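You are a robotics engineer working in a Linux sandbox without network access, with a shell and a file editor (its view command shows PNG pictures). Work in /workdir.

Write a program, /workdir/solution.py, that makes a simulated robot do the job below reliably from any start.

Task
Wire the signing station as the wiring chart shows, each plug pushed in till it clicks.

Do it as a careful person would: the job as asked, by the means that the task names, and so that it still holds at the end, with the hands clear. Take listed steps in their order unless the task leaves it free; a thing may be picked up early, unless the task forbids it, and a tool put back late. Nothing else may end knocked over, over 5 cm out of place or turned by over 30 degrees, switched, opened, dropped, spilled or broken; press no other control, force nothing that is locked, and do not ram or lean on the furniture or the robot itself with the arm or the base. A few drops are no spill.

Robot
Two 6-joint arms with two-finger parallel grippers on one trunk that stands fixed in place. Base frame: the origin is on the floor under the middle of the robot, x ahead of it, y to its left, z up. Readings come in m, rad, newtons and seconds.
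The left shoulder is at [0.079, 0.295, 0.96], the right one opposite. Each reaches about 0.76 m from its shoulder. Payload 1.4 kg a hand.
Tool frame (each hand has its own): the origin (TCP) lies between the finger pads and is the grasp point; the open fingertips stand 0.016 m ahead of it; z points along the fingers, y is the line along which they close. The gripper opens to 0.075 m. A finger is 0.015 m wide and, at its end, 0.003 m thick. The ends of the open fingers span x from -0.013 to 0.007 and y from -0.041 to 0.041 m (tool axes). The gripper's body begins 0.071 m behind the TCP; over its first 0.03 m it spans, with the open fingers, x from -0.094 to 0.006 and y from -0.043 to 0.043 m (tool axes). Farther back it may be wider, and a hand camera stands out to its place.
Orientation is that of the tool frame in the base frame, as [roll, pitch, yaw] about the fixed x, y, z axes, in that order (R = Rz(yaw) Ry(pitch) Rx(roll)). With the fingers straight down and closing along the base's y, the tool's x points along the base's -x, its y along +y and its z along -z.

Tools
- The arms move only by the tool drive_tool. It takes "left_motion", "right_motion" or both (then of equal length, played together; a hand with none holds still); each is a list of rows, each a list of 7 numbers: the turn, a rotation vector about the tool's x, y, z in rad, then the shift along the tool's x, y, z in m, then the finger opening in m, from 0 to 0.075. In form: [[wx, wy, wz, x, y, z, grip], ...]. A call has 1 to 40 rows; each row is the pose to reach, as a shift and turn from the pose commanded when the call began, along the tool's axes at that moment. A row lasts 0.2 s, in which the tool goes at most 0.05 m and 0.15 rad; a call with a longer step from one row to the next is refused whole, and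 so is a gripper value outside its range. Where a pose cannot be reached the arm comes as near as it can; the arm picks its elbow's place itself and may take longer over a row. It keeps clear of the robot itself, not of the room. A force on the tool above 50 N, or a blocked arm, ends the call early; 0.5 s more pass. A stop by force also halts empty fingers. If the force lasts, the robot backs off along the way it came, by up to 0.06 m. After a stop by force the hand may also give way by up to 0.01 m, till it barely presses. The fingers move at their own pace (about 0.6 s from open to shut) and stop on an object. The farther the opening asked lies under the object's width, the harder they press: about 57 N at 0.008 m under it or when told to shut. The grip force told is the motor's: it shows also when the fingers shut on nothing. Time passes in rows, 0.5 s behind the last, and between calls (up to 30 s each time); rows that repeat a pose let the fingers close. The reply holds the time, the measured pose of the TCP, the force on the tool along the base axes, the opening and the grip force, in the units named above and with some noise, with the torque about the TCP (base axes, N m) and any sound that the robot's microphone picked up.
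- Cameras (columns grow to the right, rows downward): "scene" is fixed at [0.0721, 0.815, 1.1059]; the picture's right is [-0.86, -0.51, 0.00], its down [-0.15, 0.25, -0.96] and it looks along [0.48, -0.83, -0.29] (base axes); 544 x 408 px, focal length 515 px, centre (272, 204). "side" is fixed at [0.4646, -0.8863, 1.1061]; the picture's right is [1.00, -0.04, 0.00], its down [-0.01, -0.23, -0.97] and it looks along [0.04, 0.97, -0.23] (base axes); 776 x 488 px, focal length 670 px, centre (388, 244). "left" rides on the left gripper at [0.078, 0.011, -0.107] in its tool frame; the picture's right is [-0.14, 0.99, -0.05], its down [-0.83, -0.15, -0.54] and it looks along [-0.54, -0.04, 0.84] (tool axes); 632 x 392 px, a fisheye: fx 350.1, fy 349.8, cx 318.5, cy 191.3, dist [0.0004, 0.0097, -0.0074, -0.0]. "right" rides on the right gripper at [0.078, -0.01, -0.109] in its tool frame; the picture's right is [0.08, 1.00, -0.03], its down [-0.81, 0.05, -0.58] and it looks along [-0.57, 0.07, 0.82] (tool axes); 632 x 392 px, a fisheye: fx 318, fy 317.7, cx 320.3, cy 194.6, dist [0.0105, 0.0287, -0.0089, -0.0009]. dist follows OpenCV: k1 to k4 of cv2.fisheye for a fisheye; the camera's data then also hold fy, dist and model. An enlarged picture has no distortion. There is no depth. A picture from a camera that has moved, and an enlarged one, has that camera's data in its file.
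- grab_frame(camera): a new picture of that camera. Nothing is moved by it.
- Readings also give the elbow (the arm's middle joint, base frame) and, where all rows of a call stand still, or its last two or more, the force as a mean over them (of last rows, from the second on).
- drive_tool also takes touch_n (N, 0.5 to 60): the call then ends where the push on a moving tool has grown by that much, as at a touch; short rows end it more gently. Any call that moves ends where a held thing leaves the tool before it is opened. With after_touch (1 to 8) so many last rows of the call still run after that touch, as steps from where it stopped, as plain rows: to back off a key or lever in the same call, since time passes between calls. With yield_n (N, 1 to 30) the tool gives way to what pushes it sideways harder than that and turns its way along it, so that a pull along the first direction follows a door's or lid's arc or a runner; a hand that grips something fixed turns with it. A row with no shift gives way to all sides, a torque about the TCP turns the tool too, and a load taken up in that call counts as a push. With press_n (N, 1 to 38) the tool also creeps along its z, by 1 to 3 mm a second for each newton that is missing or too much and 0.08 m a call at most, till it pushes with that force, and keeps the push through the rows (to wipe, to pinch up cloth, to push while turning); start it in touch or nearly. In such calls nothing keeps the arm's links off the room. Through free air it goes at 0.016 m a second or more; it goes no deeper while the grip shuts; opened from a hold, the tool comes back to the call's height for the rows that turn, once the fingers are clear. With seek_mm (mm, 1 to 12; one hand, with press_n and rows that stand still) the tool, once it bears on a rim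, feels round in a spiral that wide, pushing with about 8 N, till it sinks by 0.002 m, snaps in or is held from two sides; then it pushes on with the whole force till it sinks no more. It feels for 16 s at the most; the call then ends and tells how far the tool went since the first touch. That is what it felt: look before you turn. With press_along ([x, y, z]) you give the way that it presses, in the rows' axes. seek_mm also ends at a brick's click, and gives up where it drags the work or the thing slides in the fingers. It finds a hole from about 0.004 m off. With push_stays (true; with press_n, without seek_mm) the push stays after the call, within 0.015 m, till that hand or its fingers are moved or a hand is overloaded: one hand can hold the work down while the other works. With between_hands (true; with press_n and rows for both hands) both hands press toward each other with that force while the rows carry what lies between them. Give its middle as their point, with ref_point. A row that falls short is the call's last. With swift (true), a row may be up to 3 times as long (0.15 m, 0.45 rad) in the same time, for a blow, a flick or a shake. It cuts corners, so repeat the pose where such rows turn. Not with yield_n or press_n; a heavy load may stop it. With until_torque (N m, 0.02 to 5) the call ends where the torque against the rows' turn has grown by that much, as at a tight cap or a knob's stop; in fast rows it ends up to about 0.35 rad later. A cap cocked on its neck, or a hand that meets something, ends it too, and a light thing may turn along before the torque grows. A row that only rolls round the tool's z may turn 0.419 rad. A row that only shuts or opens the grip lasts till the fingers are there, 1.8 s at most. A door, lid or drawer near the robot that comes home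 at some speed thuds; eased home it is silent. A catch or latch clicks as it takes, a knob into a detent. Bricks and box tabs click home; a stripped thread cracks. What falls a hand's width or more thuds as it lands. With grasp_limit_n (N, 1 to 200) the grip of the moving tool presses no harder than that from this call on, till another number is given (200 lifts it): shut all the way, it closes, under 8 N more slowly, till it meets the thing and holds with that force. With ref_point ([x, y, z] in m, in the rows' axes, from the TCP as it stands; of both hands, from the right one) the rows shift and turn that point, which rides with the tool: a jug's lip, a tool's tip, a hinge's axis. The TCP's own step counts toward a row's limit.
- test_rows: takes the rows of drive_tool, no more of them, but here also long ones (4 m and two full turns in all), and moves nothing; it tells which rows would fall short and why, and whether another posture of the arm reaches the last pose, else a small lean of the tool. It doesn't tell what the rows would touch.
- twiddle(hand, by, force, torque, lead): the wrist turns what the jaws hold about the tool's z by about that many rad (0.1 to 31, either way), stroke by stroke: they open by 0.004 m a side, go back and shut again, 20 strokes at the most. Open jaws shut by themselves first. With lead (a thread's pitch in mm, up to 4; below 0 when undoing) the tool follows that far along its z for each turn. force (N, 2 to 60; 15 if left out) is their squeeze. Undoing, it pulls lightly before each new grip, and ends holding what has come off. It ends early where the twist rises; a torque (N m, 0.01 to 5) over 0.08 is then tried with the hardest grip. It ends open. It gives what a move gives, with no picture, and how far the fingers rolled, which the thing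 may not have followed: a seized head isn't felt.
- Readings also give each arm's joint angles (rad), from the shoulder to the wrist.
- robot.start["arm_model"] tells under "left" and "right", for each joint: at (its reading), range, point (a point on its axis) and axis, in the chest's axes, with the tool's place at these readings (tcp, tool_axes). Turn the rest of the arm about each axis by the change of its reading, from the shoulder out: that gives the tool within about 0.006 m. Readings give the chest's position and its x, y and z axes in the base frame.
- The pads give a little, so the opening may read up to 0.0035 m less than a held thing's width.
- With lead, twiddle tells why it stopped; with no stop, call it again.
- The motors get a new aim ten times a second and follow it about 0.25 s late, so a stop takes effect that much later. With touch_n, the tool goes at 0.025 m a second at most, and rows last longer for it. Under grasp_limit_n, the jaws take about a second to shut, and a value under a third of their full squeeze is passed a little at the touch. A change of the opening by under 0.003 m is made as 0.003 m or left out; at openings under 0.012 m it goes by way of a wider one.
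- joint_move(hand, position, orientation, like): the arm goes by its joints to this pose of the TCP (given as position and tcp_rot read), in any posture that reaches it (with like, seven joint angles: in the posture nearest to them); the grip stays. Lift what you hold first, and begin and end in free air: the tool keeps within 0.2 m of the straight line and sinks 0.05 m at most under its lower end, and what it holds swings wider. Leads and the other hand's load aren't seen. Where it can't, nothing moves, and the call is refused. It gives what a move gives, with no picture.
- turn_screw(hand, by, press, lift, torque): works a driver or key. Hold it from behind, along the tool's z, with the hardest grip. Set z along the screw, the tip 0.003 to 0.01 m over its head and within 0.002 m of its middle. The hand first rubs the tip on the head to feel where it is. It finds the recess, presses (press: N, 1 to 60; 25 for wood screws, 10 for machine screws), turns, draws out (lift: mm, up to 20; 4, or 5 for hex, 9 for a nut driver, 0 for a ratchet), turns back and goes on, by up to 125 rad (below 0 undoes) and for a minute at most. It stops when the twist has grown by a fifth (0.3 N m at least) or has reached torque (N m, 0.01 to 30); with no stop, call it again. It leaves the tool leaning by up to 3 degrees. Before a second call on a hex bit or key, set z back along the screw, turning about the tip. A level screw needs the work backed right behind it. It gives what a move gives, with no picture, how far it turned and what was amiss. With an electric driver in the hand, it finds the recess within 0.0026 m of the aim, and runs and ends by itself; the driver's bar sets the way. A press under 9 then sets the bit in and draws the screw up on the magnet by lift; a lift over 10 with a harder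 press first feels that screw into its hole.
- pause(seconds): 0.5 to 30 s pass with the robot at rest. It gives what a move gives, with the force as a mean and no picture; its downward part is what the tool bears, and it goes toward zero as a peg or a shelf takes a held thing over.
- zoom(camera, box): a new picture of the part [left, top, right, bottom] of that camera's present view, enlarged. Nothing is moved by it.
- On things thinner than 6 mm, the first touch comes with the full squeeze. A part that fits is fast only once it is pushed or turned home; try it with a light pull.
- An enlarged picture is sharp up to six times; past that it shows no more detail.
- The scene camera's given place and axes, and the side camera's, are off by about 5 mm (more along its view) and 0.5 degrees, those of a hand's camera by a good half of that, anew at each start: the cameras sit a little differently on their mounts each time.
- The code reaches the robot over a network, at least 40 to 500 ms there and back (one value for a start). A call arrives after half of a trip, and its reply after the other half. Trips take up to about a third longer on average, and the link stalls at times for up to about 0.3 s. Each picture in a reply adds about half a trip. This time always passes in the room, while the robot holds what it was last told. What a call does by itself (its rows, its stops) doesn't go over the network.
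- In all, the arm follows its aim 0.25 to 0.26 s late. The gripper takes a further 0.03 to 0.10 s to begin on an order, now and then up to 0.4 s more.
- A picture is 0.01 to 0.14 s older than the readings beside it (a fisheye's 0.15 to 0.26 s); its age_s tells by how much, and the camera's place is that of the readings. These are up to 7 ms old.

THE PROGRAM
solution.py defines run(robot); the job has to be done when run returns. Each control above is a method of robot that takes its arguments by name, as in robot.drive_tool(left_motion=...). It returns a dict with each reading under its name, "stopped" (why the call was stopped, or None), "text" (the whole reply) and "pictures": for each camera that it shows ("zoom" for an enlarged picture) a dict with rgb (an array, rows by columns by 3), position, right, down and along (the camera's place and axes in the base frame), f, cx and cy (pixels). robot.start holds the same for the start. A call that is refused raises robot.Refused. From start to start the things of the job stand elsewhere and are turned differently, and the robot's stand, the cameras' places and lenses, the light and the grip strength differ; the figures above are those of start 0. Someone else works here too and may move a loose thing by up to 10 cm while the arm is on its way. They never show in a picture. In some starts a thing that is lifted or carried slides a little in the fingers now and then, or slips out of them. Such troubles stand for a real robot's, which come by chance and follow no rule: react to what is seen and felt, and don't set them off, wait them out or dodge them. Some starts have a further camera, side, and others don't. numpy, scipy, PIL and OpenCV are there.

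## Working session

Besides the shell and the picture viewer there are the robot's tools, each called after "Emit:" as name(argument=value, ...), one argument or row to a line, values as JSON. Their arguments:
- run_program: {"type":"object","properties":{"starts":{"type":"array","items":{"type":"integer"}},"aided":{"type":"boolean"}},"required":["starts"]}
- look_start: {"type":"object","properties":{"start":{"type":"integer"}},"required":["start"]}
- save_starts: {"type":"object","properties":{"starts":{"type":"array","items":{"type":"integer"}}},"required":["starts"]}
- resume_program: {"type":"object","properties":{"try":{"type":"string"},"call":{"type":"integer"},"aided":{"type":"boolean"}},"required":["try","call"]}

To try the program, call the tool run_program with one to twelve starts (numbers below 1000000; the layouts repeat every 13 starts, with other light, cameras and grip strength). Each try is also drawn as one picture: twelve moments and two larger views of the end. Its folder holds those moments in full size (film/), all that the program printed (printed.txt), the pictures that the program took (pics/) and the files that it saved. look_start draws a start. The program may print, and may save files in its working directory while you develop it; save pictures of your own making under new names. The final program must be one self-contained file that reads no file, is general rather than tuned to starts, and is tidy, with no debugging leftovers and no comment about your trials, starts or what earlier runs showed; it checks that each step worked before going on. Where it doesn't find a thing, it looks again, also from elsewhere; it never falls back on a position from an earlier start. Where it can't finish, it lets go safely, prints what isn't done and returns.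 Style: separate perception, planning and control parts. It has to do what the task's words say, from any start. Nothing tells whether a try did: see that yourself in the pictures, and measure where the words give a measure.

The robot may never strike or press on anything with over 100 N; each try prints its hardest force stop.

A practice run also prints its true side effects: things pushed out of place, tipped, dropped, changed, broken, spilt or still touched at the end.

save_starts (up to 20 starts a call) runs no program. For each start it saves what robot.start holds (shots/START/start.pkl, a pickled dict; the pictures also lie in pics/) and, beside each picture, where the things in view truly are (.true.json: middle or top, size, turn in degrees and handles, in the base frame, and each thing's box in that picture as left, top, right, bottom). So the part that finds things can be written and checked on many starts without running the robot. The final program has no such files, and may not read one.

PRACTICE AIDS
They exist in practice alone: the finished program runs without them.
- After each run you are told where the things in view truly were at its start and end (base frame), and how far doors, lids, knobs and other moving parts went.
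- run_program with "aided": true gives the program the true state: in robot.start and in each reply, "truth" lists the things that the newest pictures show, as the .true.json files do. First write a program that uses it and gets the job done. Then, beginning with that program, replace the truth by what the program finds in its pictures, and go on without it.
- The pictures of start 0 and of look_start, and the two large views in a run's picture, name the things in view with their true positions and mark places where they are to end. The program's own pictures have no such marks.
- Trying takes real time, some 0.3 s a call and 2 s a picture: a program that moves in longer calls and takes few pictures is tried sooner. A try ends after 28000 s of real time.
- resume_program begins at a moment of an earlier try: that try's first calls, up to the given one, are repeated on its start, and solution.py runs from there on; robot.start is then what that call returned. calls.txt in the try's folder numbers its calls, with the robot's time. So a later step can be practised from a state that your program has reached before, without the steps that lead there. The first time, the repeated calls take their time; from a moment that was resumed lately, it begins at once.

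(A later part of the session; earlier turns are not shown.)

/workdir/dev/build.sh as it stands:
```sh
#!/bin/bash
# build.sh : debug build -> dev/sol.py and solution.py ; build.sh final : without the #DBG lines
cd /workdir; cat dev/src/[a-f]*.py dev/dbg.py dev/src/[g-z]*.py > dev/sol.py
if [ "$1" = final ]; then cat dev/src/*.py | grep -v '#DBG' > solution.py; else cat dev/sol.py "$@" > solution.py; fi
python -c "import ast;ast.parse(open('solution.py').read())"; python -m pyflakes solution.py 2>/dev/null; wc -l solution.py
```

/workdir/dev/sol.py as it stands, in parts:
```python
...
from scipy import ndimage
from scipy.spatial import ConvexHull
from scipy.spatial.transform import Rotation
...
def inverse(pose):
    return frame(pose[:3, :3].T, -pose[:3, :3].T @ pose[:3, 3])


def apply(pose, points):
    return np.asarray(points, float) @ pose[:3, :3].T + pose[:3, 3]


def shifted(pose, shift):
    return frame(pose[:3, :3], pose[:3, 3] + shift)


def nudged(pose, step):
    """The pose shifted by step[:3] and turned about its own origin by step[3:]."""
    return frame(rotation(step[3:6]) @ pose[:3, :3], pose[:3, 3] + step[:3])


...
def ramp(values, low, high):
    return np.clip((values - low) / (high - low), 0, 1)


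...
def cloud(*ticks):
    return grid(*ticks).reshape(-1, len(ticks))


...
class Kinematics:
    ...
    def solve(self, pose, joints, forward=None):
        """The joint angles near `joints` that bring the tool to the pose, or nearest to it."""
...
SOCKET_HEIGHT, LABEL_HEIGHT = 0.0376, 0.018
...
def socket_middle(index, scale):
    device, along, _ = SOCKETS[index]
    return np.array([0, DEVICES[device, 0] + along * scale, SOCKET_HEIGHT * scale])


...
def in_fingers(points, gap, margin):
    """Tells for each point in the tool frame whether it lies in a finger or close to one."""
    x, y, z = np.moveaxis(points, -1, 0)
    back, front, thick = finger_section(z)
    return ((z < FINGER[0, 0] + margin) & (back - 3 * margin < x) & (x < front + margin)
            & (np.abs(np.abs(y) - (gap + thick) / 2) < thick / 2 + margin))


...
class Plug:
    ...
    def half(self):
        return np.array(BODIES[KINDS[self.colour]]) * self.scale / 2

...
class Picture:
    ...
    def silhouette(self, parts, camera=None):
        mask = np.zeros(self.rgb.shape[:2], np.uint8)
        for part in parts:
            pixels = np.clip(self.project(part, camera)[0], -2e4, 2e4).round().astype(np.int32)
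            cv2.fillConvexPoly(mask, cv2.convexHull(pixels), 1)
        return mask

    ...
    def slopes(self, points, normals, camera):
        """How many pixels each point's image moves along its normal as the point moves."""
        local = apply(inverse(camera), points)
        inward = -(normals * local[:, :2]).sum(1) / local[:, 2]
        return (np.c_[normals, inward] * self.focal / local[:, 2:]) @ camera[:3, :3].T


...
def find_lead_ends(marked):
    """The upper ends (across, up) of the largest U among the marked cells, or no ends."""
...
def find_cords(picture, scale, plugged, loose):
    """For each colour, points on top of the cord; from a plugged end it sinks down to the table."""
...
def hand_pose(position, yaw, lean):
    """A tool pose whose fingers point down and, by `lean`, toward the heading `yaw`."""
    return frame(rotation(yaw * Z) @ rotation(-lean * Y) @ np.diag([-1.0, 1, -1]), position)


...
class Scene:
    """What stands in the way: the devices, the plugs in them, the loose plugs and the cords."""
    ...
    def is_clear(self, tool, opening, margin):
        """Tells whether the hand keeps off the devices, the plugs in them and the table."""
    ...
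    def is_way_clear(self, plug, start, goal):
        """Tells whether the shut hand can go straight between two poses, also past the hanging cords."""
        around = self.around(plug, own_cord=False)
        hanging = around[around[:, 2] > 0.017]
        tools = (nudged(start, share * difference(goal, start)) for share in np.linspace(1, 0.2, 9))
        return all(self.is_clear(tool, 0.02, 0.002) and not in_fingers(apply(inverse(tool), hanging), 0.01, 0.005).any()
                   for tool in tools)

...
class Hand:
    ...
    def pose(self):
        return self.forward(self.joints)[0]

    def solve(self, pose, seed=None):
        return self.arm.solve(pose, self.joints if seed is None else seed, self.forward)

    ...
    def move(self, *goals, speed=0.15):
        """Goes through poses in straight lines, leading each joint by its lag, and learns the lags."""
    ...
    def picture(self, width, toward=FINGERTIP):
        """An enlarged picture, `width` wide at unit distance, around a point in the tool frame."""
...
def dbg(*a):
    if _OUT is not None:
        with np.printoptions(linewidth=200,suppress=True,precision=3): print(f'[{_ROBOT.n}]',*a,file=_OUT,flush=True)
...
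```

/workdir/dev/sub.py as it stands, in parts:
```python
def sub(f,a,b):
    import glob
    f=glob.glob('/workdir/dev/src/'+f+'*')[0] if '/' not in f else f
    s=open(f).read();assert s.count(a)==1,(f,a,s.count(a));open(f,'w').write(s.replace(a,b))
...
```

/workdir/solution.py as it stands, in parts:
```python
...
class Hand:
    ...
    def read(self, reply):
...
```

```bash
cd /workdir && cat dev/src/g_job.py
```

```text
class Job:
    """The steps of the job. Each of them raises Setback if it does not work out."""

    # Poses of the left hand in the base frame (position, yaw, lean); the right hand mirrors them.
    PARKED = (0.27, 0.32, 1.02), 0, 0.15
    OVER_TABLE = [((0.26, 0.24, 0.9), 0, 0), ((0.29, 0.16, 0.87), 0, 0), ((0.24, 0.1, 0.87), 0, 0),
                  ((0.29, 0.2, 0.87), -0.8, 0)]
    FACING_STATION = [((0.31, 0.22, 0.95), -0.3, 0.44), ((0.31, 0.08, 0.97), 0, 0.44),
                      ((0.34, 0.15, 0.9), 0, 0.55), ((0.34, -0.02, 0.92), 0, 0.55)]
    STAND_OFF = 0.0015
    MOST_EFFORTS = 9

    def __init__(self, robot):
        self.calibration = Calibration({side: Kinematics(robot.start, side) for side in ("left", "right")})
        self.hands = [Hand(robot, side, self.calibration) for side in self.calibration.arms]
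        self.hand = None  # the hand at work; the other one is parked
        self.held = None  # the plug in its fingers, in the tool frame
        self.wiring = []  # the colour for each socket
        self.plugged = {}  # the plug that sits in each socket, home or not
        self.clicked = set()  # the sockets whose plugs were heard to click
        self.efforts = [0] * len(SOCKETS)  # how often each socket's plug has been worked on
        self.trouble = "none"  # the last setback

    @property
    def home(self):
        """The sockets whose plugs have clicked and were last seen fully in."""
        return {k for k, plug in self.plugged.items() if k in self.clicked and plug.gap < 0.003}

    @property
    def scale(self):
        return self.calibration.scale

    def open_sockets(self, colour):
        return [k for k, wanted in enumerate(self.wiring) if wanted == colour and k not in self.plugged]

    # ---- getting about

    def go_to(self, position, yaw, lean):
        sign = self.hand.sign
        self.hand.move(inverse(self.calibration.station)
                       @ hand_pose(np.multiply(position, (1, sign, 1)), sign * yaw, lean))

    def use(self, hand):
        """Parks the hand at work, unless it is the one wanted."""
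        if self.hand not in (None, hand):
            self.go_to(*self.PARKED)
        self.hand = hand

    def nearest_hands(self, *points):
        spots = apply(self.calibration.station, points)
        return sorted(self.hands, key=lambda hand: np.linalg.norm(spots - hand.arm.points[0], axis=1).max())

    def look(self, width, toward=(0, 0, 0.03)):
        picture = self.hand.picture(width, toward)
        self.calibration.locate(picture, self.held.parts() if self.held else (), self.plugged)
        dbg("look", self.hand.side, picture.matched, "%d/%d/%d m%.1f" % picture.stats[:4], list(picture.sockets), self.calibration.state[:5])  #DBG
        return picture

    # ---- finding things

    def calibrate(self, hand):
        """Finds how the camera sits on the hand, then where the hand is against the station."""
        calibration = self.calibration
        self.use(hand)
        for pose in self.OVER_TABLE:
            self.go_to(*pose)
            mount = find_mount(hand.picture(0.8))
            dbg("MOUNT", mount is not None)  #DBG
            if mount is not None:
                hand.mount = mount
                break
        before = calibration.state, calibration.spread
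        for pose in self.FACING_STATION:
            self.go_to(*pose)
            picture = self.look(2.2)
            rec(self, picture, "s")  #DBG
            if picture.matched:
                hand.move(hand_pose((-0.09, 0.06 * hand.sign, 0.11), 0, 0.6))
                picture = self.look(1.8)
                rec(self, picture, "c")  #DBG
                if len(picture.sockets) >= 3:
                    return
                dbg("SETBACK calibration")  #DBG
                calibration.state, calibration.spread = before
        raise Setback("the station is not found")

    def read_chart(self):
        for x, y, lean in ((-0.07, 0, 1.08), (-0.05, 0.06, 1.15), (-0.09, -0.06, 1.0), (-0.02, 0, 1.0)):
            self.use(self.nearest_hands(y * Y)[0] if y else self.hand)
            self.hand.move(hand_pose((x, y, 0.31), 0, lean))
            picture = self.look(1.6)
            rec(self, picture, "chart")  #DBG
            self.wiring = read_wiring(picture) or []
            if self.wiring:
                return
            dbg("SETBACK chart")  #DBG
        raise Setback("the chart cannot be read")

    def survey(self, socket, effort):
        """Looks over the table, from more places if need be, till this lead's loose plugs are seen."""
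        sockets, plugged, scene = self.open_sockets(self.wiring[socket]), list(self.plugged.values()), None
        middle = np.mean([socket_middle(k, self.scale)[1] for k in sockets])
        views = [(-0.13, 0, 0), (-0.15, 0.09, -0.4), (-0.15, -0.09, 0.4), (-0.2, 0.15, 0), (-0.2, -0.15, 0)]
        for x, y, yaw in np.roll(views, -(effort // 2), 0):
            place = np.array([x, np.clip(middle + y, -0.33, 0.33), 0.17])
            self.use(self.nearest_hands(place)[0])
            self.hand.move(hand_pose(place, yaw, 0.1))
            picture, loose = self.look(2.2, (0.015, 0, 0.03)), {}
            for colour in filter(self.open_sockets, KINDS):
                loose |= pair_up(find_plugs(picture, colour, self.scale, plugged), self.open_sockets(colour))
            rec(self, picture, "survey", sorted(loose.values(), key=lambda g: g is not loose.get(socket)))  #DBG
            dbg("SURVEY", socket, sum(k in loose for k in sockets), {k: np.r_[g.middle[:2], heading(g.pose)].round(3).tolist() for k, g in loose.items()})  #DBG
            if socket in loose:
                scene = Scene(self.scale, plugged, loose, find_cords(picture, self.scale, plugged, loose.values()))
            if all(k in loose for k in sockets):
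                break
        if not scene:
            raise Setback("the plug is not found on the table")
        return scene

    def see_held(self):
        """Checks that the plug is still in the fingers and finds it. Returns the tool's true pose."""
        if self.hand.gap < 0.003:
            raise Setback("the plug has slipped out")
        picture = self.look(1.2, (-0.008, 0, 0.03))
        guess = self.held.at(picture.tool @ self.held.clamped().pose)
        plug = track_plug(picture, guess, (0.0004, 0.001, 0.0005, 0.008, 0.06, 0.008))
        rec(self, picture, "held", [plug or guess])  #DBG
        if plug is None:
            raise Setback("the plug is not seen in the fingers")
        self.held = plug.at(inverse(picture.tool) @ plug.pose)
        dbg_held(self, picture, plug)  #DBG
        return picture.tool

    def see_socket(self, socket):
        """Notes the plug that sits in the socket, if any. Tells whether it is plainly full or empty."""
        shape = Plug(self.wiring[socket], self.scale).seated(socket)
        picture = self.look(1.2, apply(inverse(self.hand.pose), shape.middle))
        for depth in (shape.nose[0], 0.005):
            plug = track_plug(picture, shape.before(socket, depth), (0.003, 0.001, 0.0003, 0.02, 0.03, 0.02))
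            rec(self, picture, "seated", [plug or shape])  #DBG
            dbg("SEATED", socket, round(picture.fitting, 2), plug and ((plug.middle - shape.middle) * 1e3, ypr(plug.pose)))  #DBG
            if plug and plug.tip[0] > 0 and np.linalg.norm((plug.tip - shape.tip)[1:]) < 0.005:
                self.plugged[socket] = plug
                return plug.gap < 0.003
        return socket in picture.sockets

    def inspect(self, socket):
        """Goes and looks at a socket, from more sides if it is in doubt."""
        self.plugged.pop(socket, None)
        for aside in (0, 0.035, -0.035):
            place = socket_middle(socket, self.scale) + (-0.05, aside, 0.065)
            self.use(self.nearest_hands(place)[0])
            self.hand.move(hand_pose(place, -10 * aside, 0.45))
            if self.see_socket(socket):
                break

    # ---- handling a plug

    def take(self, grasp):
        """Brings the fingers down on both sides of the plug and closes them."""
        hand, plug, miss = self.hand, grasp.plug, None
        hover = 2 * plug.half[2] + 0.001

        def look(attempt, height=hover):
            nonlocal plug, miss
            picture = self.look(1.2)
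            found = track_plug(picture, plug, (0.003, 0.003, 0.0007, 0.05, 0.05, 0.05))
            rec(self, picture, "take", [found or plug])  #DBG
            if found is None:
                raise Setback("the plug is no longer where it lay")
            plug, goal = found, shifted(grasp.tool(found), height * Z)
            miss = (apply(picture.tool, FINGERTIP) - apply(goal, FINGERTIP)) @ plug.level().pose[:3, :3]
            dbg("TAKE", round(height * 1e3), round(picture.fitting, 2), "miss", miss * 1e3, "at", plug.middle * 1e3, ypr(plug.pose), hand.force)  #DBG
            allowed = np.array([0.002, max(0.6 * grasp.play, 0.0008), 0.004]) * (1 + 0.15 * attempt)
            return picture.tool, goal, (np.abs(miss) < allowed).all()

        hand.grip = grasp.opening
        hand.move(*(shifted(grasp.tool(plug), height * Z) for height in (0.09, 0.05, 0.04)))
        look(0, 0.04)
        hand.close_in(shifted(grasp.tool(plug), hover * Z), -Z, look, 7)
        lower, depth = hand.presser(), hover
        for _ in range(2):
            depth += min(miss[2], 0.004)
            lower(0, step_of(-depth * Z))
            tool = look(0, 0)[0]
            if miss[2] < 0.0012:
                break
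        if miss[2] > 0.003:
            raise Setback("a finger has come down on something")
        hand.set_grip(0)
        self.held, hand.sounds = plug.at(inverse(tool) @ plug.pose).clamped(), ""
        if hand.gap > grasp.width:
            hand.set_grip(0)
        dbg("GAP", round((hand.gap - grasp.width) * 1e3, 1))  #DBG
        if not -0.004 < hand.gap - grasp.width < 0.001:
            raise Setback("the fingers have not closed on the plug alone")

    def tool_for(self, plug):
        """The tool pose that brings the held plug to the pose of `plug`."""
        return plug.pose @ inverse(self.held.pose)

    def carry(self, goal, height):
        """Goes to a tool pose at this height, or over the plugs in the sockets if any are on the way."""
        poses = [self.hand.pose, goal]
        low, high = sorted(pose[1, 3] for pose in poses)
        if any(low - 0.035 < plug.middle[1] < high + 0.035 for plug in self.plugged.values()):
            height = 0.075
        self.hand.move(*(shifted(pose, max(height - pose[2, 3], 0) * Z) for pose in poses), goal, speed=0.08)

    def let_go(self):
        """Opens the fingers a little and raises the hand."""
        hand = self.hand
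        if hand.grip == 0:
            hand.set_grip(hand.gap + 0.014)
        self.held, pose = None, hand.pose
        if pose[2, 3] < 0.09:
            hand.move(shifted(pose, (-0.003, 0, 0.02)), shifted(pose, (-0.015, 0, 0.105 - pose[2, 3])), speed=0.07)
        hand.set_grip(FULLY_OPEN)

    def lay_down(self, tool):
        self.hand.move(shifted(tool, 0.012 * Z), speed=0.07)
        self.hand.move(shifted(tool, 0.001 * Z), speed=0.04)
        self.let_go()

    def shift(self, grasp, goal):
        """Takes hold of a plug or its cord and draws it, just over the table, to a better place."""
        hand, tool = self.hand, grasp.tool(grasp.plug)
        hand.grip = grasp.opening
        hand.move(*(shifted(tool, height * Z) for height in (0.09, 0.04, 0.017)), speed=0.1)
        miss = apply(self.look(1.6).tool, FINGERTIP) - apply(tool, FINGERTIP)
        hand.presser()(0, step_of(-miss * (X + Y)), step_of(-miss - 0.002 * Z))
        rec(self, self.look(1.6), "cord", [grasp.plug])  #DBG
        hand.set_grip(0)
        dbg("GAP", round(hand.gap * 1e3, 1))  #DBG
        if not 0.0005 < hand.gap < grasp.width + 0.003:
            raise Setback("the fingers have not closed on the lead alone")
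        hand.move(shifted(hand.pose, 0.012 * Z), speed=0.06)
        self.lay_down(shifted(goal, 0.001 * Z))

    def line_up(self, socket, offset):
        """Brings the held plug's tip right before the socket. Returns where the tip is, or None."""
        wanted, tip = self.held.before(socket, -self.STAND_OFF), None

        def look(attempt):
            nonlocal tip
            tool = self.see_held()
            tip = apply(tool, self.held.tip)
            allowed = np.array([0.0015, 0.0005, 0.0006]) * (1 + 0.12 * attempt)
            hit = (np.abs(tip - wanted.tip - offset) < allowed).all() or tip[0] > 0.002
            return tool, shifted(self.tool_for(wanted), offset), hit

        hit = self.hand.close_in(shifted(self.tool_for(wanted), offset), X - 0.4 * Z, look, 10)
        return tip if hit else None

    def enter(self, socket, tip):
        """Pushes the lined-up plug lightly, and tells whether its nose has gone into the socket."""
        press, touch = self.hand.presser(self.held.tip), max(0.001 - tip[0], 0)
        for force, depth in ((0, 0), (1, 0.001), (4, 0.003)):
            step = step_of((touch + depth) * X)
            press(force, step)
            dbg("PUSH", force, self.hand.sounds)  #DBG
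        for round_, force in enumerate((8, 12, 15)):
            press(force, *wiggle(step, 0.7, round_))
            press(0.5, step)
            depth, aside, up = apply(self.see_held(), self.held.tip) - socket_middle(socket, self.scale)
            if "snap" in self.hand.sounds or depth > 0.0025 and np.hypot(aside, up) < 0.0035:
                return True
            if np.hypot(aside, up) > 0.002:
                break
        dbg("MISSED")  #DBG
        press(0, step_of(0 * X))
        press(-1.5, step_of(-0.005 * X))
        return False

    def push_home(self, socket):
        """Works the plug into the socket that it sits in till it clicks, and lets go of it."""
        hand = self.hand
        self.plugged[socket] = plug = self.held.at(hand.pose @ self.held.pose)
        press, home = hand.presser(self.held.tip), step_of(np.clip(plug.gap, 0, 0.012) * X)
        for round_ in range(4 if socket in self.clicked else 10):
            if round_:
                press(0.8 * Hand.FULL_FORCE, *wiggle(home, (1.3, 1, 0.7)[round_ % 3], round_))
                dbg("PUSH", f"w{round_}", hand.sounds, apply(hand.pose, self.held.tip)[0] * 1e3, hand.force)  #DBG
            press(Hand.FULL_FORCE, home if round_ else home / 2, home)
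            dbg("PUSH", f"s{round_}", hand.sounds, apply(hand.pose, self.held.tip)[0] * 1e3, hand.force)  #DBG
            if "snap" in hand.sounds:
                self.clicked.add(socket)
                break
        press(0.3, home)
        self.see_held()  #DBG
        self.let_go()
        if not self.see_socket(socket):
            self.inspect(socket)
        if socket not in self.home:
            raise Setback("the plug has not clicked home")

    def plug_in(self, socket, scene):
        """Lifts the held plug off the table, finds the socket with it and pushes it home."""
        self.hand.move(shifted(self.hand.pose, 0.025 * Z), speed=0.06)
        self.see_held()
        self.carry(self.tool_for(self.held.before(socket, -0.025)), 0.045)
        self.see_held()
        self.clicked.discard(socket)
        for aside, up in ((0, 0), (0, -1.2), (0, 1.2), (1, 0), (-1, 0)):
            if not scene.is_clear(self.tool_for(self.held.seated(socket)), self.hand.gap, -0.004):
                raise Setback("the plug sits badly in the fingers")
            tip = self.line_up(socket, np.array([0, aside, up]) / 1000)
            if tip is None:
                raise Setback("the plug cannot be lined up with its socket")
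            if self.enter(socket, tip):
                return self.push_home(socket)
        raise Setback("the plug does not go in")

    # ---- the job

    def first_in_reach(self, options, socket, effort):
        """Takes up a hand, now and then the farther one, and returns the first option that it reaches.

        `options` is a function that gives pairs of a grasp and the tool pose to take it to.
        """
        for best, _ in itertools.islice(options(), 1):
            hands = self.nearest_hands(best.plug.middle, socket_middle(socket, self.scale))
            for hand in hands[::-1] if effort % 4 == 2 else hands:
                self.use(hand)
                for grasp, goal in itertools.islice(options(), 50):
                    tool = grasp.tool(grasp.plug)
                    if hand.can_reach([shifted(tool, (-0.012, 0, z)) for z in (0.09, 0.015)] + [tool, goal]):
                        return grasp, goal
        return None, None

    def wire(self, socket, effort, plug, scene):
        """Plugs a plug in, pushes it again, or lays it where it can be taken from behind."""
        def plugging():
            return ((grasp, grasp.tool(plug.seated(socket))) for grasp in scene.plugging_grasps(plug))

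        if effort % 4 < 3 or socket in self.plugged:
            grasp, _ = self.first_in_reach(plugging, socket, effort)
            if grasp:
                dbg("WIRE", "again" if socket in self.plugged else plug.colour, socket, self.hand.side, plug.middle, "play", round(grasp.play * 1e3, 1), "cost", round(grasp.cost, 1))  #DBG
                self.take(grasp)
                return self.push_home(socket) if socket in self.plugged else self.plug_in(socket, scene)
        if socket not in self.plugged:
            grasp, goal = self.first_in_reach(lambda: scene.shifts(plug, socket), socket, 0)
            if grasp:
                dbg("SHIFT", plug.colour, socket, self.hand.side, plug.middle, "play", round(grasp.play * 1e3, 1), "cost", round(grasp.cost, 1), plug.middle[:2], (goal @ inverse(grasp.hold))[:2, 3])  #DBG
                return self.shift(grasp, goal)
        raise Setback("the plug cannot be reached")

    def work_on(self, socket, may_wait=True):
        """Makes one try at a socket's plug, or at another plug that has to go before it."""
        effort = self.efforts[socket]
        self.efforts[socket] += 1
        if effort:
            self.inspect(socket)
        if socket in self.home:
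            return
        if socket in self.plugged:
            others = [plug for k, plug in self.plugged.items() if k != socket]
            return self.wire(socket, effort, self.plugged[socket], Scene(self.scale, others, {}, {}))
        scene = self.survey(socket, effort)
        first = scene.first_to_plug(socket, self.wiring, [k for k in scene.loose if self.efforts[k] >= 3])
        if may_wait and first != socket:
            self.efforts[socket] = effort
            return self.work_on(first, may_wait=False)
        self.wire(socket, effort, scene.loose[socket], scene)

    def recover(self):
        """After a setback: lays down the plug that the hand holds, unless it sits in a socket."""
        hand = self.hand
        with contextlib.suppress(Setback):
            if self.held and hand.gap > 0.003:
                plug = self.held.at(hand.pose @ self.held.pose)
                lowest = min(filled(plug.parts())[:, 2].min(), apply(hand.pose, FINGERTIP)[2] - 0.002)
                if plug.tip[0] < 0.002 and lowest > 0.008:
                    self.lay_down(shifted(hand.pose, (min(-0.05 - plug.tip[0], 0), 0, -lowest)))
        with contextlib.suppress(Setback):
            self.let_go()

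    def attempt(self, step, *arguments, tries=1):
        """Runs a step, clearing up after each setback, and tells whether it worked."""
        for _ in range(tries):
            try:
                step(*arguments)
                return True
            except Setback as setback:
                dbg("SETBACK", setback)  #DBG
                self.trouble = str(setback)
                self.recover()
        return False

    def wire_station(self):
        """Plugs in the short, inner leads first, then looks all sockets over and mends what is amiss."""
        order = sorted(range(len(SOCKETS)),
                       key=lambda k: (np.ptp(lead_ends(k, self.wiring)), abs(socket_middle(k, 1)[1])))

        def left():
            return [k for k in order if k not in self.home and self.efforts[k] < self.MOST_EFFORTS]

        while left():
            while left():
                self.attempt(self.work_on, min(left(), key=lambda k: self.efforts[k] // 3))
            for socket in range(len(SOCKETS)):
                self.attempt(self.inspect, socket, tries=2)

    def run(self):
        try:
            self.hand = self.hands[-1]
            if all(self.attempt(self.calibrate, hand, tries=2) for hand in self.hands):
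                if self.attempt(self.read_chart, tries=2):
                    self.wire_station()
        finally:
            self.recover()
            self.attempt(self.use, None, tries=2)
        missing = [f"the {colour} plug in socket {k + 1} from the left"
                   for k, colour in enumerate(self.wiring) if k not in self.home]
        if missing or not self.wiring:
            print(f"Not done: {', '.join(missing) or 'all of the wiring'}. Last setback: {self.trouble}.")
        else:
            print("All plugs have clicked home.")


@_wrap  #DBG
def run(robot):
    Job(robot).run()
```

```bash
cd /workdir && cat dev/sub.py && awk 'length > 116 {print FILENAME": "FNR": "length}' solution.py | wc -l; awk 'length > 120 {print FNR": "length": "$0}' solution.py; cat > dev/unused.py <<'E'
import ast,re,sys,collections
src=open('solution.py').read(); t=ast.parse(src)
words=collections.Counter(re.findall(r'[A-Za-z_]\w*',src))
defs=set()
for n in ast.walk(t):
    if isinstance(n,(ast.FunctionDef,ast.ClassDef)): defs.add(n.name)
    if isinstance(n,ast.Name) and isinstance(n.ctx,ast.Store) and n.id.isupper(): defs.add(n.id)
    if isinstance(n,(ast.Import,ast.ImportFrom)):
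        for a in n.names: defs.add((a.asname or a.name).split('.')[0])
print('once:',[d for d in defs if words[d]<2])
st={n.attr for n in ast.walk(t) if isinstance(n,ast.Attribute) and isinstance(n.ctx,ast.Store)}
ld={n.attr for n in ast.walk(t) if isinstance(n,ast.Attribute) and isinstance(n.ctx,ast.Load)}
print('attrs never read:',st-ld)
import builtins
glob=set(dir(builtins))|{n.id for b in t.body if not isinstance(b,(ast.FunctionDef,ast.ClassDef)) for n in ast.walk(b) if isinstance(n,ast.Name) and isinstance(n.ctx,ast.Store)}|{b.name for b in t.body if isinstance(b,(ast.FunctionDef,ast.ClassDef))}|{(a.asname or a.name).split('.')[0] for b in t.body if isinstance(b,(ast.Import,ast.ImportFrom)) for a in b.names}
tops=[f for b in t.body for f in ([b] if isinstance(b,ast.FunctionDef) else b.body if isinstance(b,ast.ClassDef) else []) if isinstance(f,ast.FunctionDef)]
for f in tops:
    s={n.id for n in ast.walk(f) if isinstance(n,ast.Name) and isinstance(n.ctx,ast.Store)}|{n.arg for n in ast.walk(f) if isinstance(n,ast.arg)}|{n.name for n in ast.walk(f) if isinstance(n,ast.FunctionDef) and n is not f}
    l={n.id for n in ast.walk(f) if isinstance(n,ast.Name) and isinstance(n.ctx,ast.Load)}
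    if s-l-{'_','self'}: print(f.name,'unused',s-l-{'_','self'})
    if l-s-glob: print(f.name,'undefined',l-s-glob)
E
python dev/unused.py; cat dev/dbg.py
```

```text
def sub(f,a,b):
    import glob
    f=glob.glob('/workdir/dev/src/'+f+'*')[0] if '/' not in f else f
    s=open(f).read();assert s.count(a)==1,(f,a,s.count(a));open(f,'w').write(s.replace(a,b))
def cut(f,a,b,new):
    "replace from the start of a up to (not including) b"
    import glob
    f=glob.glob('/workdir/dev/src/'+f+'*')[0] if '/' not in f else f
    s=open(f).read();assert s.count(a)==1,(f,a,s.count(a));i=s.index(a);j=s.index(b,i+1) if b else len(s);open(f,'w').write(s[:i]+new+s[j:])
7
375: 124:             shaded = ramp(np.maximum(red, blue) / green, 0.84, 0.95) * ramp(np.log(self.balanced.min(2) + 1e-3), -1.2, -0.3)
830: 122:         if rating and all((np.abs(apply(inverse(other.pose), plug.middle)) > (0.035, 0.012, 1)).any() for other in plugs):
once: []
attrs never read: set()
call undefined {'refusal'}
attempt undefined {'setback'}

# ---- development wrapper ----
import pickle as _pk, sys as _sys, time as _time
_OUT=None
def dbg(*a):
    if _OUT is not None:
        with np.printoptions(linewidth=200,suppress=True,precision=3): print(f'[{_ROBOT.n}]',*a,file=_OUT,flush=True)
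class _Logged:
    def __init__(s,robot): s.robot=robot;s.start=robot.start;s.Refused=robot.Refused;s.n=0;s.f=open('log.pkl','wb');_pk.dump(robot.start,s.f)
    def __getattr__(s,name):
        def call(**kw):
            s.n+=1
            try: r=getattr(s.robot,name)(**kw)
            except s.Refused as e: _pk.dump((name,kw,str(e)),s.f);dbg('REFUSED',name,e);raise
            _pk.dump((name,kw,{k:v for k,v in r.items() if k!='pictures'}),s.f);s.f.flush()
            odd={k:v for k,v in r.items() if v and not k.startswith(('left_','right_','chest','time','text','truth','pictures','taken','stops so')) and 'joints allow' not in k and 'f, cx' not in k}
            if odd and name!='test_rows': dbg('REPLY',name,odd)
            return r
        return call
def _wrap(job):
    def run(robot):
        global _OUT,_ROBOT
        _OUT=open('dbg.txt','w');_ROBOT=_Logged(robot)
        try: return job(_ROBOT)
        except Exception as e:
            import traceback;dbg('CRASH',traceback.format_exc());print('CRASH',repr(e)[:100])
    return run
def ypr(P): return np.degrees(Rotation.from_matrix(P[:3,:3]).as_euler('xyz'))
_PP=None
def rec(job,p,tag,plugs=()):
    global _PP
    _PP=_PP or open('pp.pkl','wb')
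    _pk.dump(dict(aim=job.hand.aim,data=dict(rgb=p.rgb.astype(np.uint8),f=p.focal,cx=p.centre[0]+.5,cy=p.centre[1]+.5),side=p.side,joints=p.joints,gap=p.gap,mount=p.mount,camera=p.camera,tag=tag,scale=job.scale,n=_ROBOT.n,plugs=[(g.colour,g.pose) for g in plugs],seated={k:(g.colour,g.pose) for k,g in job.plugged.items()},clicked=set(job.clicked),state=job.calibration.state,spread=job.calibration.spread,sockets=p.sockets),_PP);_PP.flush()
def dbg_held(job,p,g):
    m=min((socket_middle(k,job.scale) for k in range(8)),key=lambda m:abs(m[1]-g.tip[1]));h=job.hand
    nominal=hand_pose([-.004,0,.0028-g.half[2]],0,.45)@frame(origin=-FINGERTIP)
    dbg('  HELD',round(p.fitting,2),'tip',(g.tip-m)*1e3,'rpy',ypr(g.pose),'inhand',difference(nominal@job.held.pose,np.eye(4))*np.repeat([1e3,57.3],3),'kin',(apply(h.pose,job.held.tip)-m)*1e3,'F',h.force)
```

```bash
cd /workdir && awk 'length > 112 {print FNR": "length": "$0}' solution.py
```

```text
375: 124:             shaded = ramp(np.maximum(red, blue) / green, 0.84, 0.95) * ramp(np.log(self.balanced.min(2) + 1e-3), -1.2, -0.3)
527: 118:     blanks = below + np.r_[cloud(0, (-0.024, 0.024), LABEL_HEIGHT), cloud(0, (-0.012, 0.012), (0.007, 0.027))] * scale
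627: 114:         free = np.float32(picture.room > 0.006 * picture.focal) * (1 - picture.silhouette(covered, picture.mount))
710: 116:         mount = nudged(picture.mount, np.linalg.solve(slopes.T @ slopes + np.diag(spread ** -2), slopes.T @ misses))
737: 115:     ends = [(end, colour) for colour, tint in inked.items() for end in find_lead_ends(drawn & (tint == strongest))]
775: 113:             step = np.linalg.solve(slopes.T @ (weights[:, None] * slopes) + prior, slopes.T @ (weights * misses))
830: 122:         if rating and all((np.abs(apply(inverse(other.pose), plug.middle)) > (0.035, 0.012, 1)).any() for other in plugs):
842: 119:         raised, lying = ([np.linalg.norm((places - end.middle)[:, :2], axis=1) for end in ends if end.colour == colour]
924: 120:         return all(self.is_clear(tool, 0.02, 0.002) and not in_fingers(apply(inverse(tool), hanging), 0.01, 0.005).any()
964: 117:         choices = [(hand_pose((-0.003, 0, 0.002 - plug.half[2]), back, lean), 2 * plug.half[1], abs(lean) + back - 1)
987: 117:             if self.is_way_clear(plug, shifted(grasp.tool(plug), 0.012 * Z), shifted(place @ grasp.hold, 0.006 * Z)):
1017: 114:     return {min(sockets, key=lambda k: np.linalg.norm(socket_middle(k, 1) - plug.middle)): plug for plug in plugs}
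1162: 113:             most = min(self.MOST_BEND / np.abs(bend).max(), self.MOST_LEAD / np.linalg.norm(jacobian[:3] @ bend))
1296: 115:                 scene = Scene(self.scale, plugged, loose, find_cords(picture, self.scale, plugged, loose.values()))
1393: 115:             hand.move(shifted(pose, (-0.003, 0, 0.02)), shifted(pose, (-0.015, 0, 0.105 - pose[2, 3])), speed=0.07)
```

```bash
cd /workdir && cp -r dev/src dev/src_025 && cat > /tmp/e.py <<'E'
import sys; sys.path.insert(0,'dev')
from sub import *
sub('c_','''            shaded = ramp(np.maximum(red, blue) / green, 0.84, 0.95) * ramp(np.log(self.balanced.min(2) + 1e-3), -1.2, -0.3)
''','''            pale = ramp(np.log(self.balanced.min(2) + 1e-3), -1.2, -0.3)
            shaded = ramp(np.maximum(red, blue) / green, 0.84, 0.95) * pale
''')
sub('c_','''    blanks = below + np.r_[cloud(0, (-0.024, 0.024), LABEL_HEIGHT), cloud(0, (-0.012, 0.012), (0.007, 0.027))] * scale
''','''    blanks = below + np.r_[cloud(0, (-0.024, 0.024), LABEL_HEIGHT),
                           cloud(0, (-0.012, 0.012), (0.007, 0.027))] * scale
''')
sub('c_','''        free = np.float32(picture.room > 0.006 * picture.focal) * (1 - picture.silhouette(covered, picture.mount))
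''','''        free = np.float32(picture.room > 0.006 * picture.focal)
        free *= 1 - picture.silhouette(covered, picture.mount)
''')
sub('d_','''        mount = nudged(picture.mount, np.linalg.solve(slopes.T @ slopes + np.diag(spread ** -2), slopes.T @ misses))
''','''        step = np.linalg.solve(slopes.T @ slopes + np.diag(spread ** -2), slopes.T @ misses)
        mount = nudged(picture.mount, step)
''')
sub('d_','''    ends = [(end, colour) for colour, tint in inked.items() for end in find_lead_ends(drawn & (tint == strongest))]
''','''    ends = [(end, colour) for colour, tint in inked.items()
            for end in find_lead_ends(drawn & (tint == strongest))]
''')
sub('d_','''            step = np.linalg.solve(slopes.T @ (weights[:, None] * slopes) + prior, slopes.T @ (weights * misses))
''','''            precision = slopes.T @ (weights[:, None] * slopes) + prior
            step = np.linalg.solve(precision, slopes.T @ (weights * misses))
''')
sub('d_','''        if rating and all((np.abs(apply(inverse(other.pose), plug.middle)) > (0.035, 0.012, 1)).any() for other in plugs):
''','''        apart = (np.abs(apply(inverse(other.pose), plug.middle)) > (0.035, 0.012, 1) for other in plugs)
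        if rating and all(map(any, apart)):
''')
sub('d_','''        raised, lying = ([np.linalg.norm((places - end.middle)[:, :2], axis=1) for end in ends if end.colour == colour]
                         for ends in (plugged, loose))
''','''        raised, lying = ([np.linalg.norm((places - end.middle)[:, :2], axis=1)
                          for end in ends if end.colour == colour] for ends in (plugged, loose))
''')
sub('e_','''        return all(self.is_clear(tool, 0.02, 0.002) and not in_fingers(apply(inverse(tool), hanging), 0.01, 0.005).any()
                   for tool in tools)
''','''        return all(self.is_clear(tool, 0.02, 0.002)
                   and not in_fingers(apply(inverse(tool), hanging), 0.01, 0.005).any() for tool in tools)
''')
sub('e_','''        choices = [(hand_pose((-0.003, 0, 0.002 - plug.half[2]), back, lean), 2 * plug.half[1], abs(lean) + back - 1)
''','''        tips = (-0.003, 0, 0.002 - plug.half[2])
        choices = [(hand_pose(tips, back, lean), 2 * plug.half[1], abs(lean) + back - 1)
''')
sub('e_','''            if self.is_way_clear(plug, shifted(grasp.tool(plug), 0.012 * Z), shifted(place @ grasp.hold, 0.006 * Z)):
                yield grasp, place @ grasp.hold
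''','''            goal = place @ grasp.hold
            if self.is_way_clear(plug, shifted(grasp.tool(plug), 0.012 * Z), shifted(goal, 0.006 * Z)):
                yield grasp, goal
''')
sub('e_','''    return {min(sockets, key=lambda k: np.linalg.norm(socket_middle(k, 1) - plug.middle)): plug for plug in plugs}
''','''    return {min(sockets, key=lambda k: np.linalg.norm(socket_middle(k, 1) - plug.middle)): plug
            for plug in plugs}
''')
sub('f_','''            most = min(self.MOST_BEND / np.abs(bend).max(), self.MOST_LEAD / np.linalg.norm(jacobian[:3] @ bend))
''','''            most = min(self.MOST_BEND / np.abs(bend).max(),
                       self.MOST_LEAD / np.linalg.norm(jacobian[:3] @ bend))
''')
sub('g_','''                scene = Scene(self.scale, plugged, loose, find_cords(picture, self.scale, plugged, loose.values()))
''','''                cords = find_cords(picture, self.scale, plugged, loose.values())
                scene = Scene(self.scale, plugged, loose, cords)
''')
sub('g_','''            hand.move(shifted(pose, (-0.003, 0, 0.02)), shifted(pose, (-0.015, 0, 0.105 - pose[2, 3])), speed=0.07)
''','''            hand.move(shifted(pose, (-0.003, 0, 0.02)), shifted(pose, (-0.015, 0, 0.105 - pose[2, 3])),
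                      speed=0.07)
''')
sub('g_','''        """Runs a step, clearing up after each setback, and tells whether it worked."""
''','''        """Runs a step, clearing up after each setback, and tells whether it worked.

        A picture that a fit cannot cope with counts as a setback, too.
        """
''')
sub('g_','''            except Setback as setback:
                dbg("SETBACK", setback)  #DBG
''','''            except (Setback, ValueError, IndexError, QhullError, cv2.error) as setback:
                dbg("SETBACK", setback if isinstance(setback, Setback) else "NUMERIC " + __import__("traceback").format_exc())  #DBG
''')
sub('a_','from scipy.spatial import ConvexHull','from scipy.spatial import ConvexHull, QhullError')
E
python /tmp/e.py && dev/build.sh final && python dev/unused.py && dev/build.sh
```

```text
1605 solution.py
once: []
attrs never read: set()
call undefined {'refusal'}
attempt undefined {'setback'}
1674 solution.py
```

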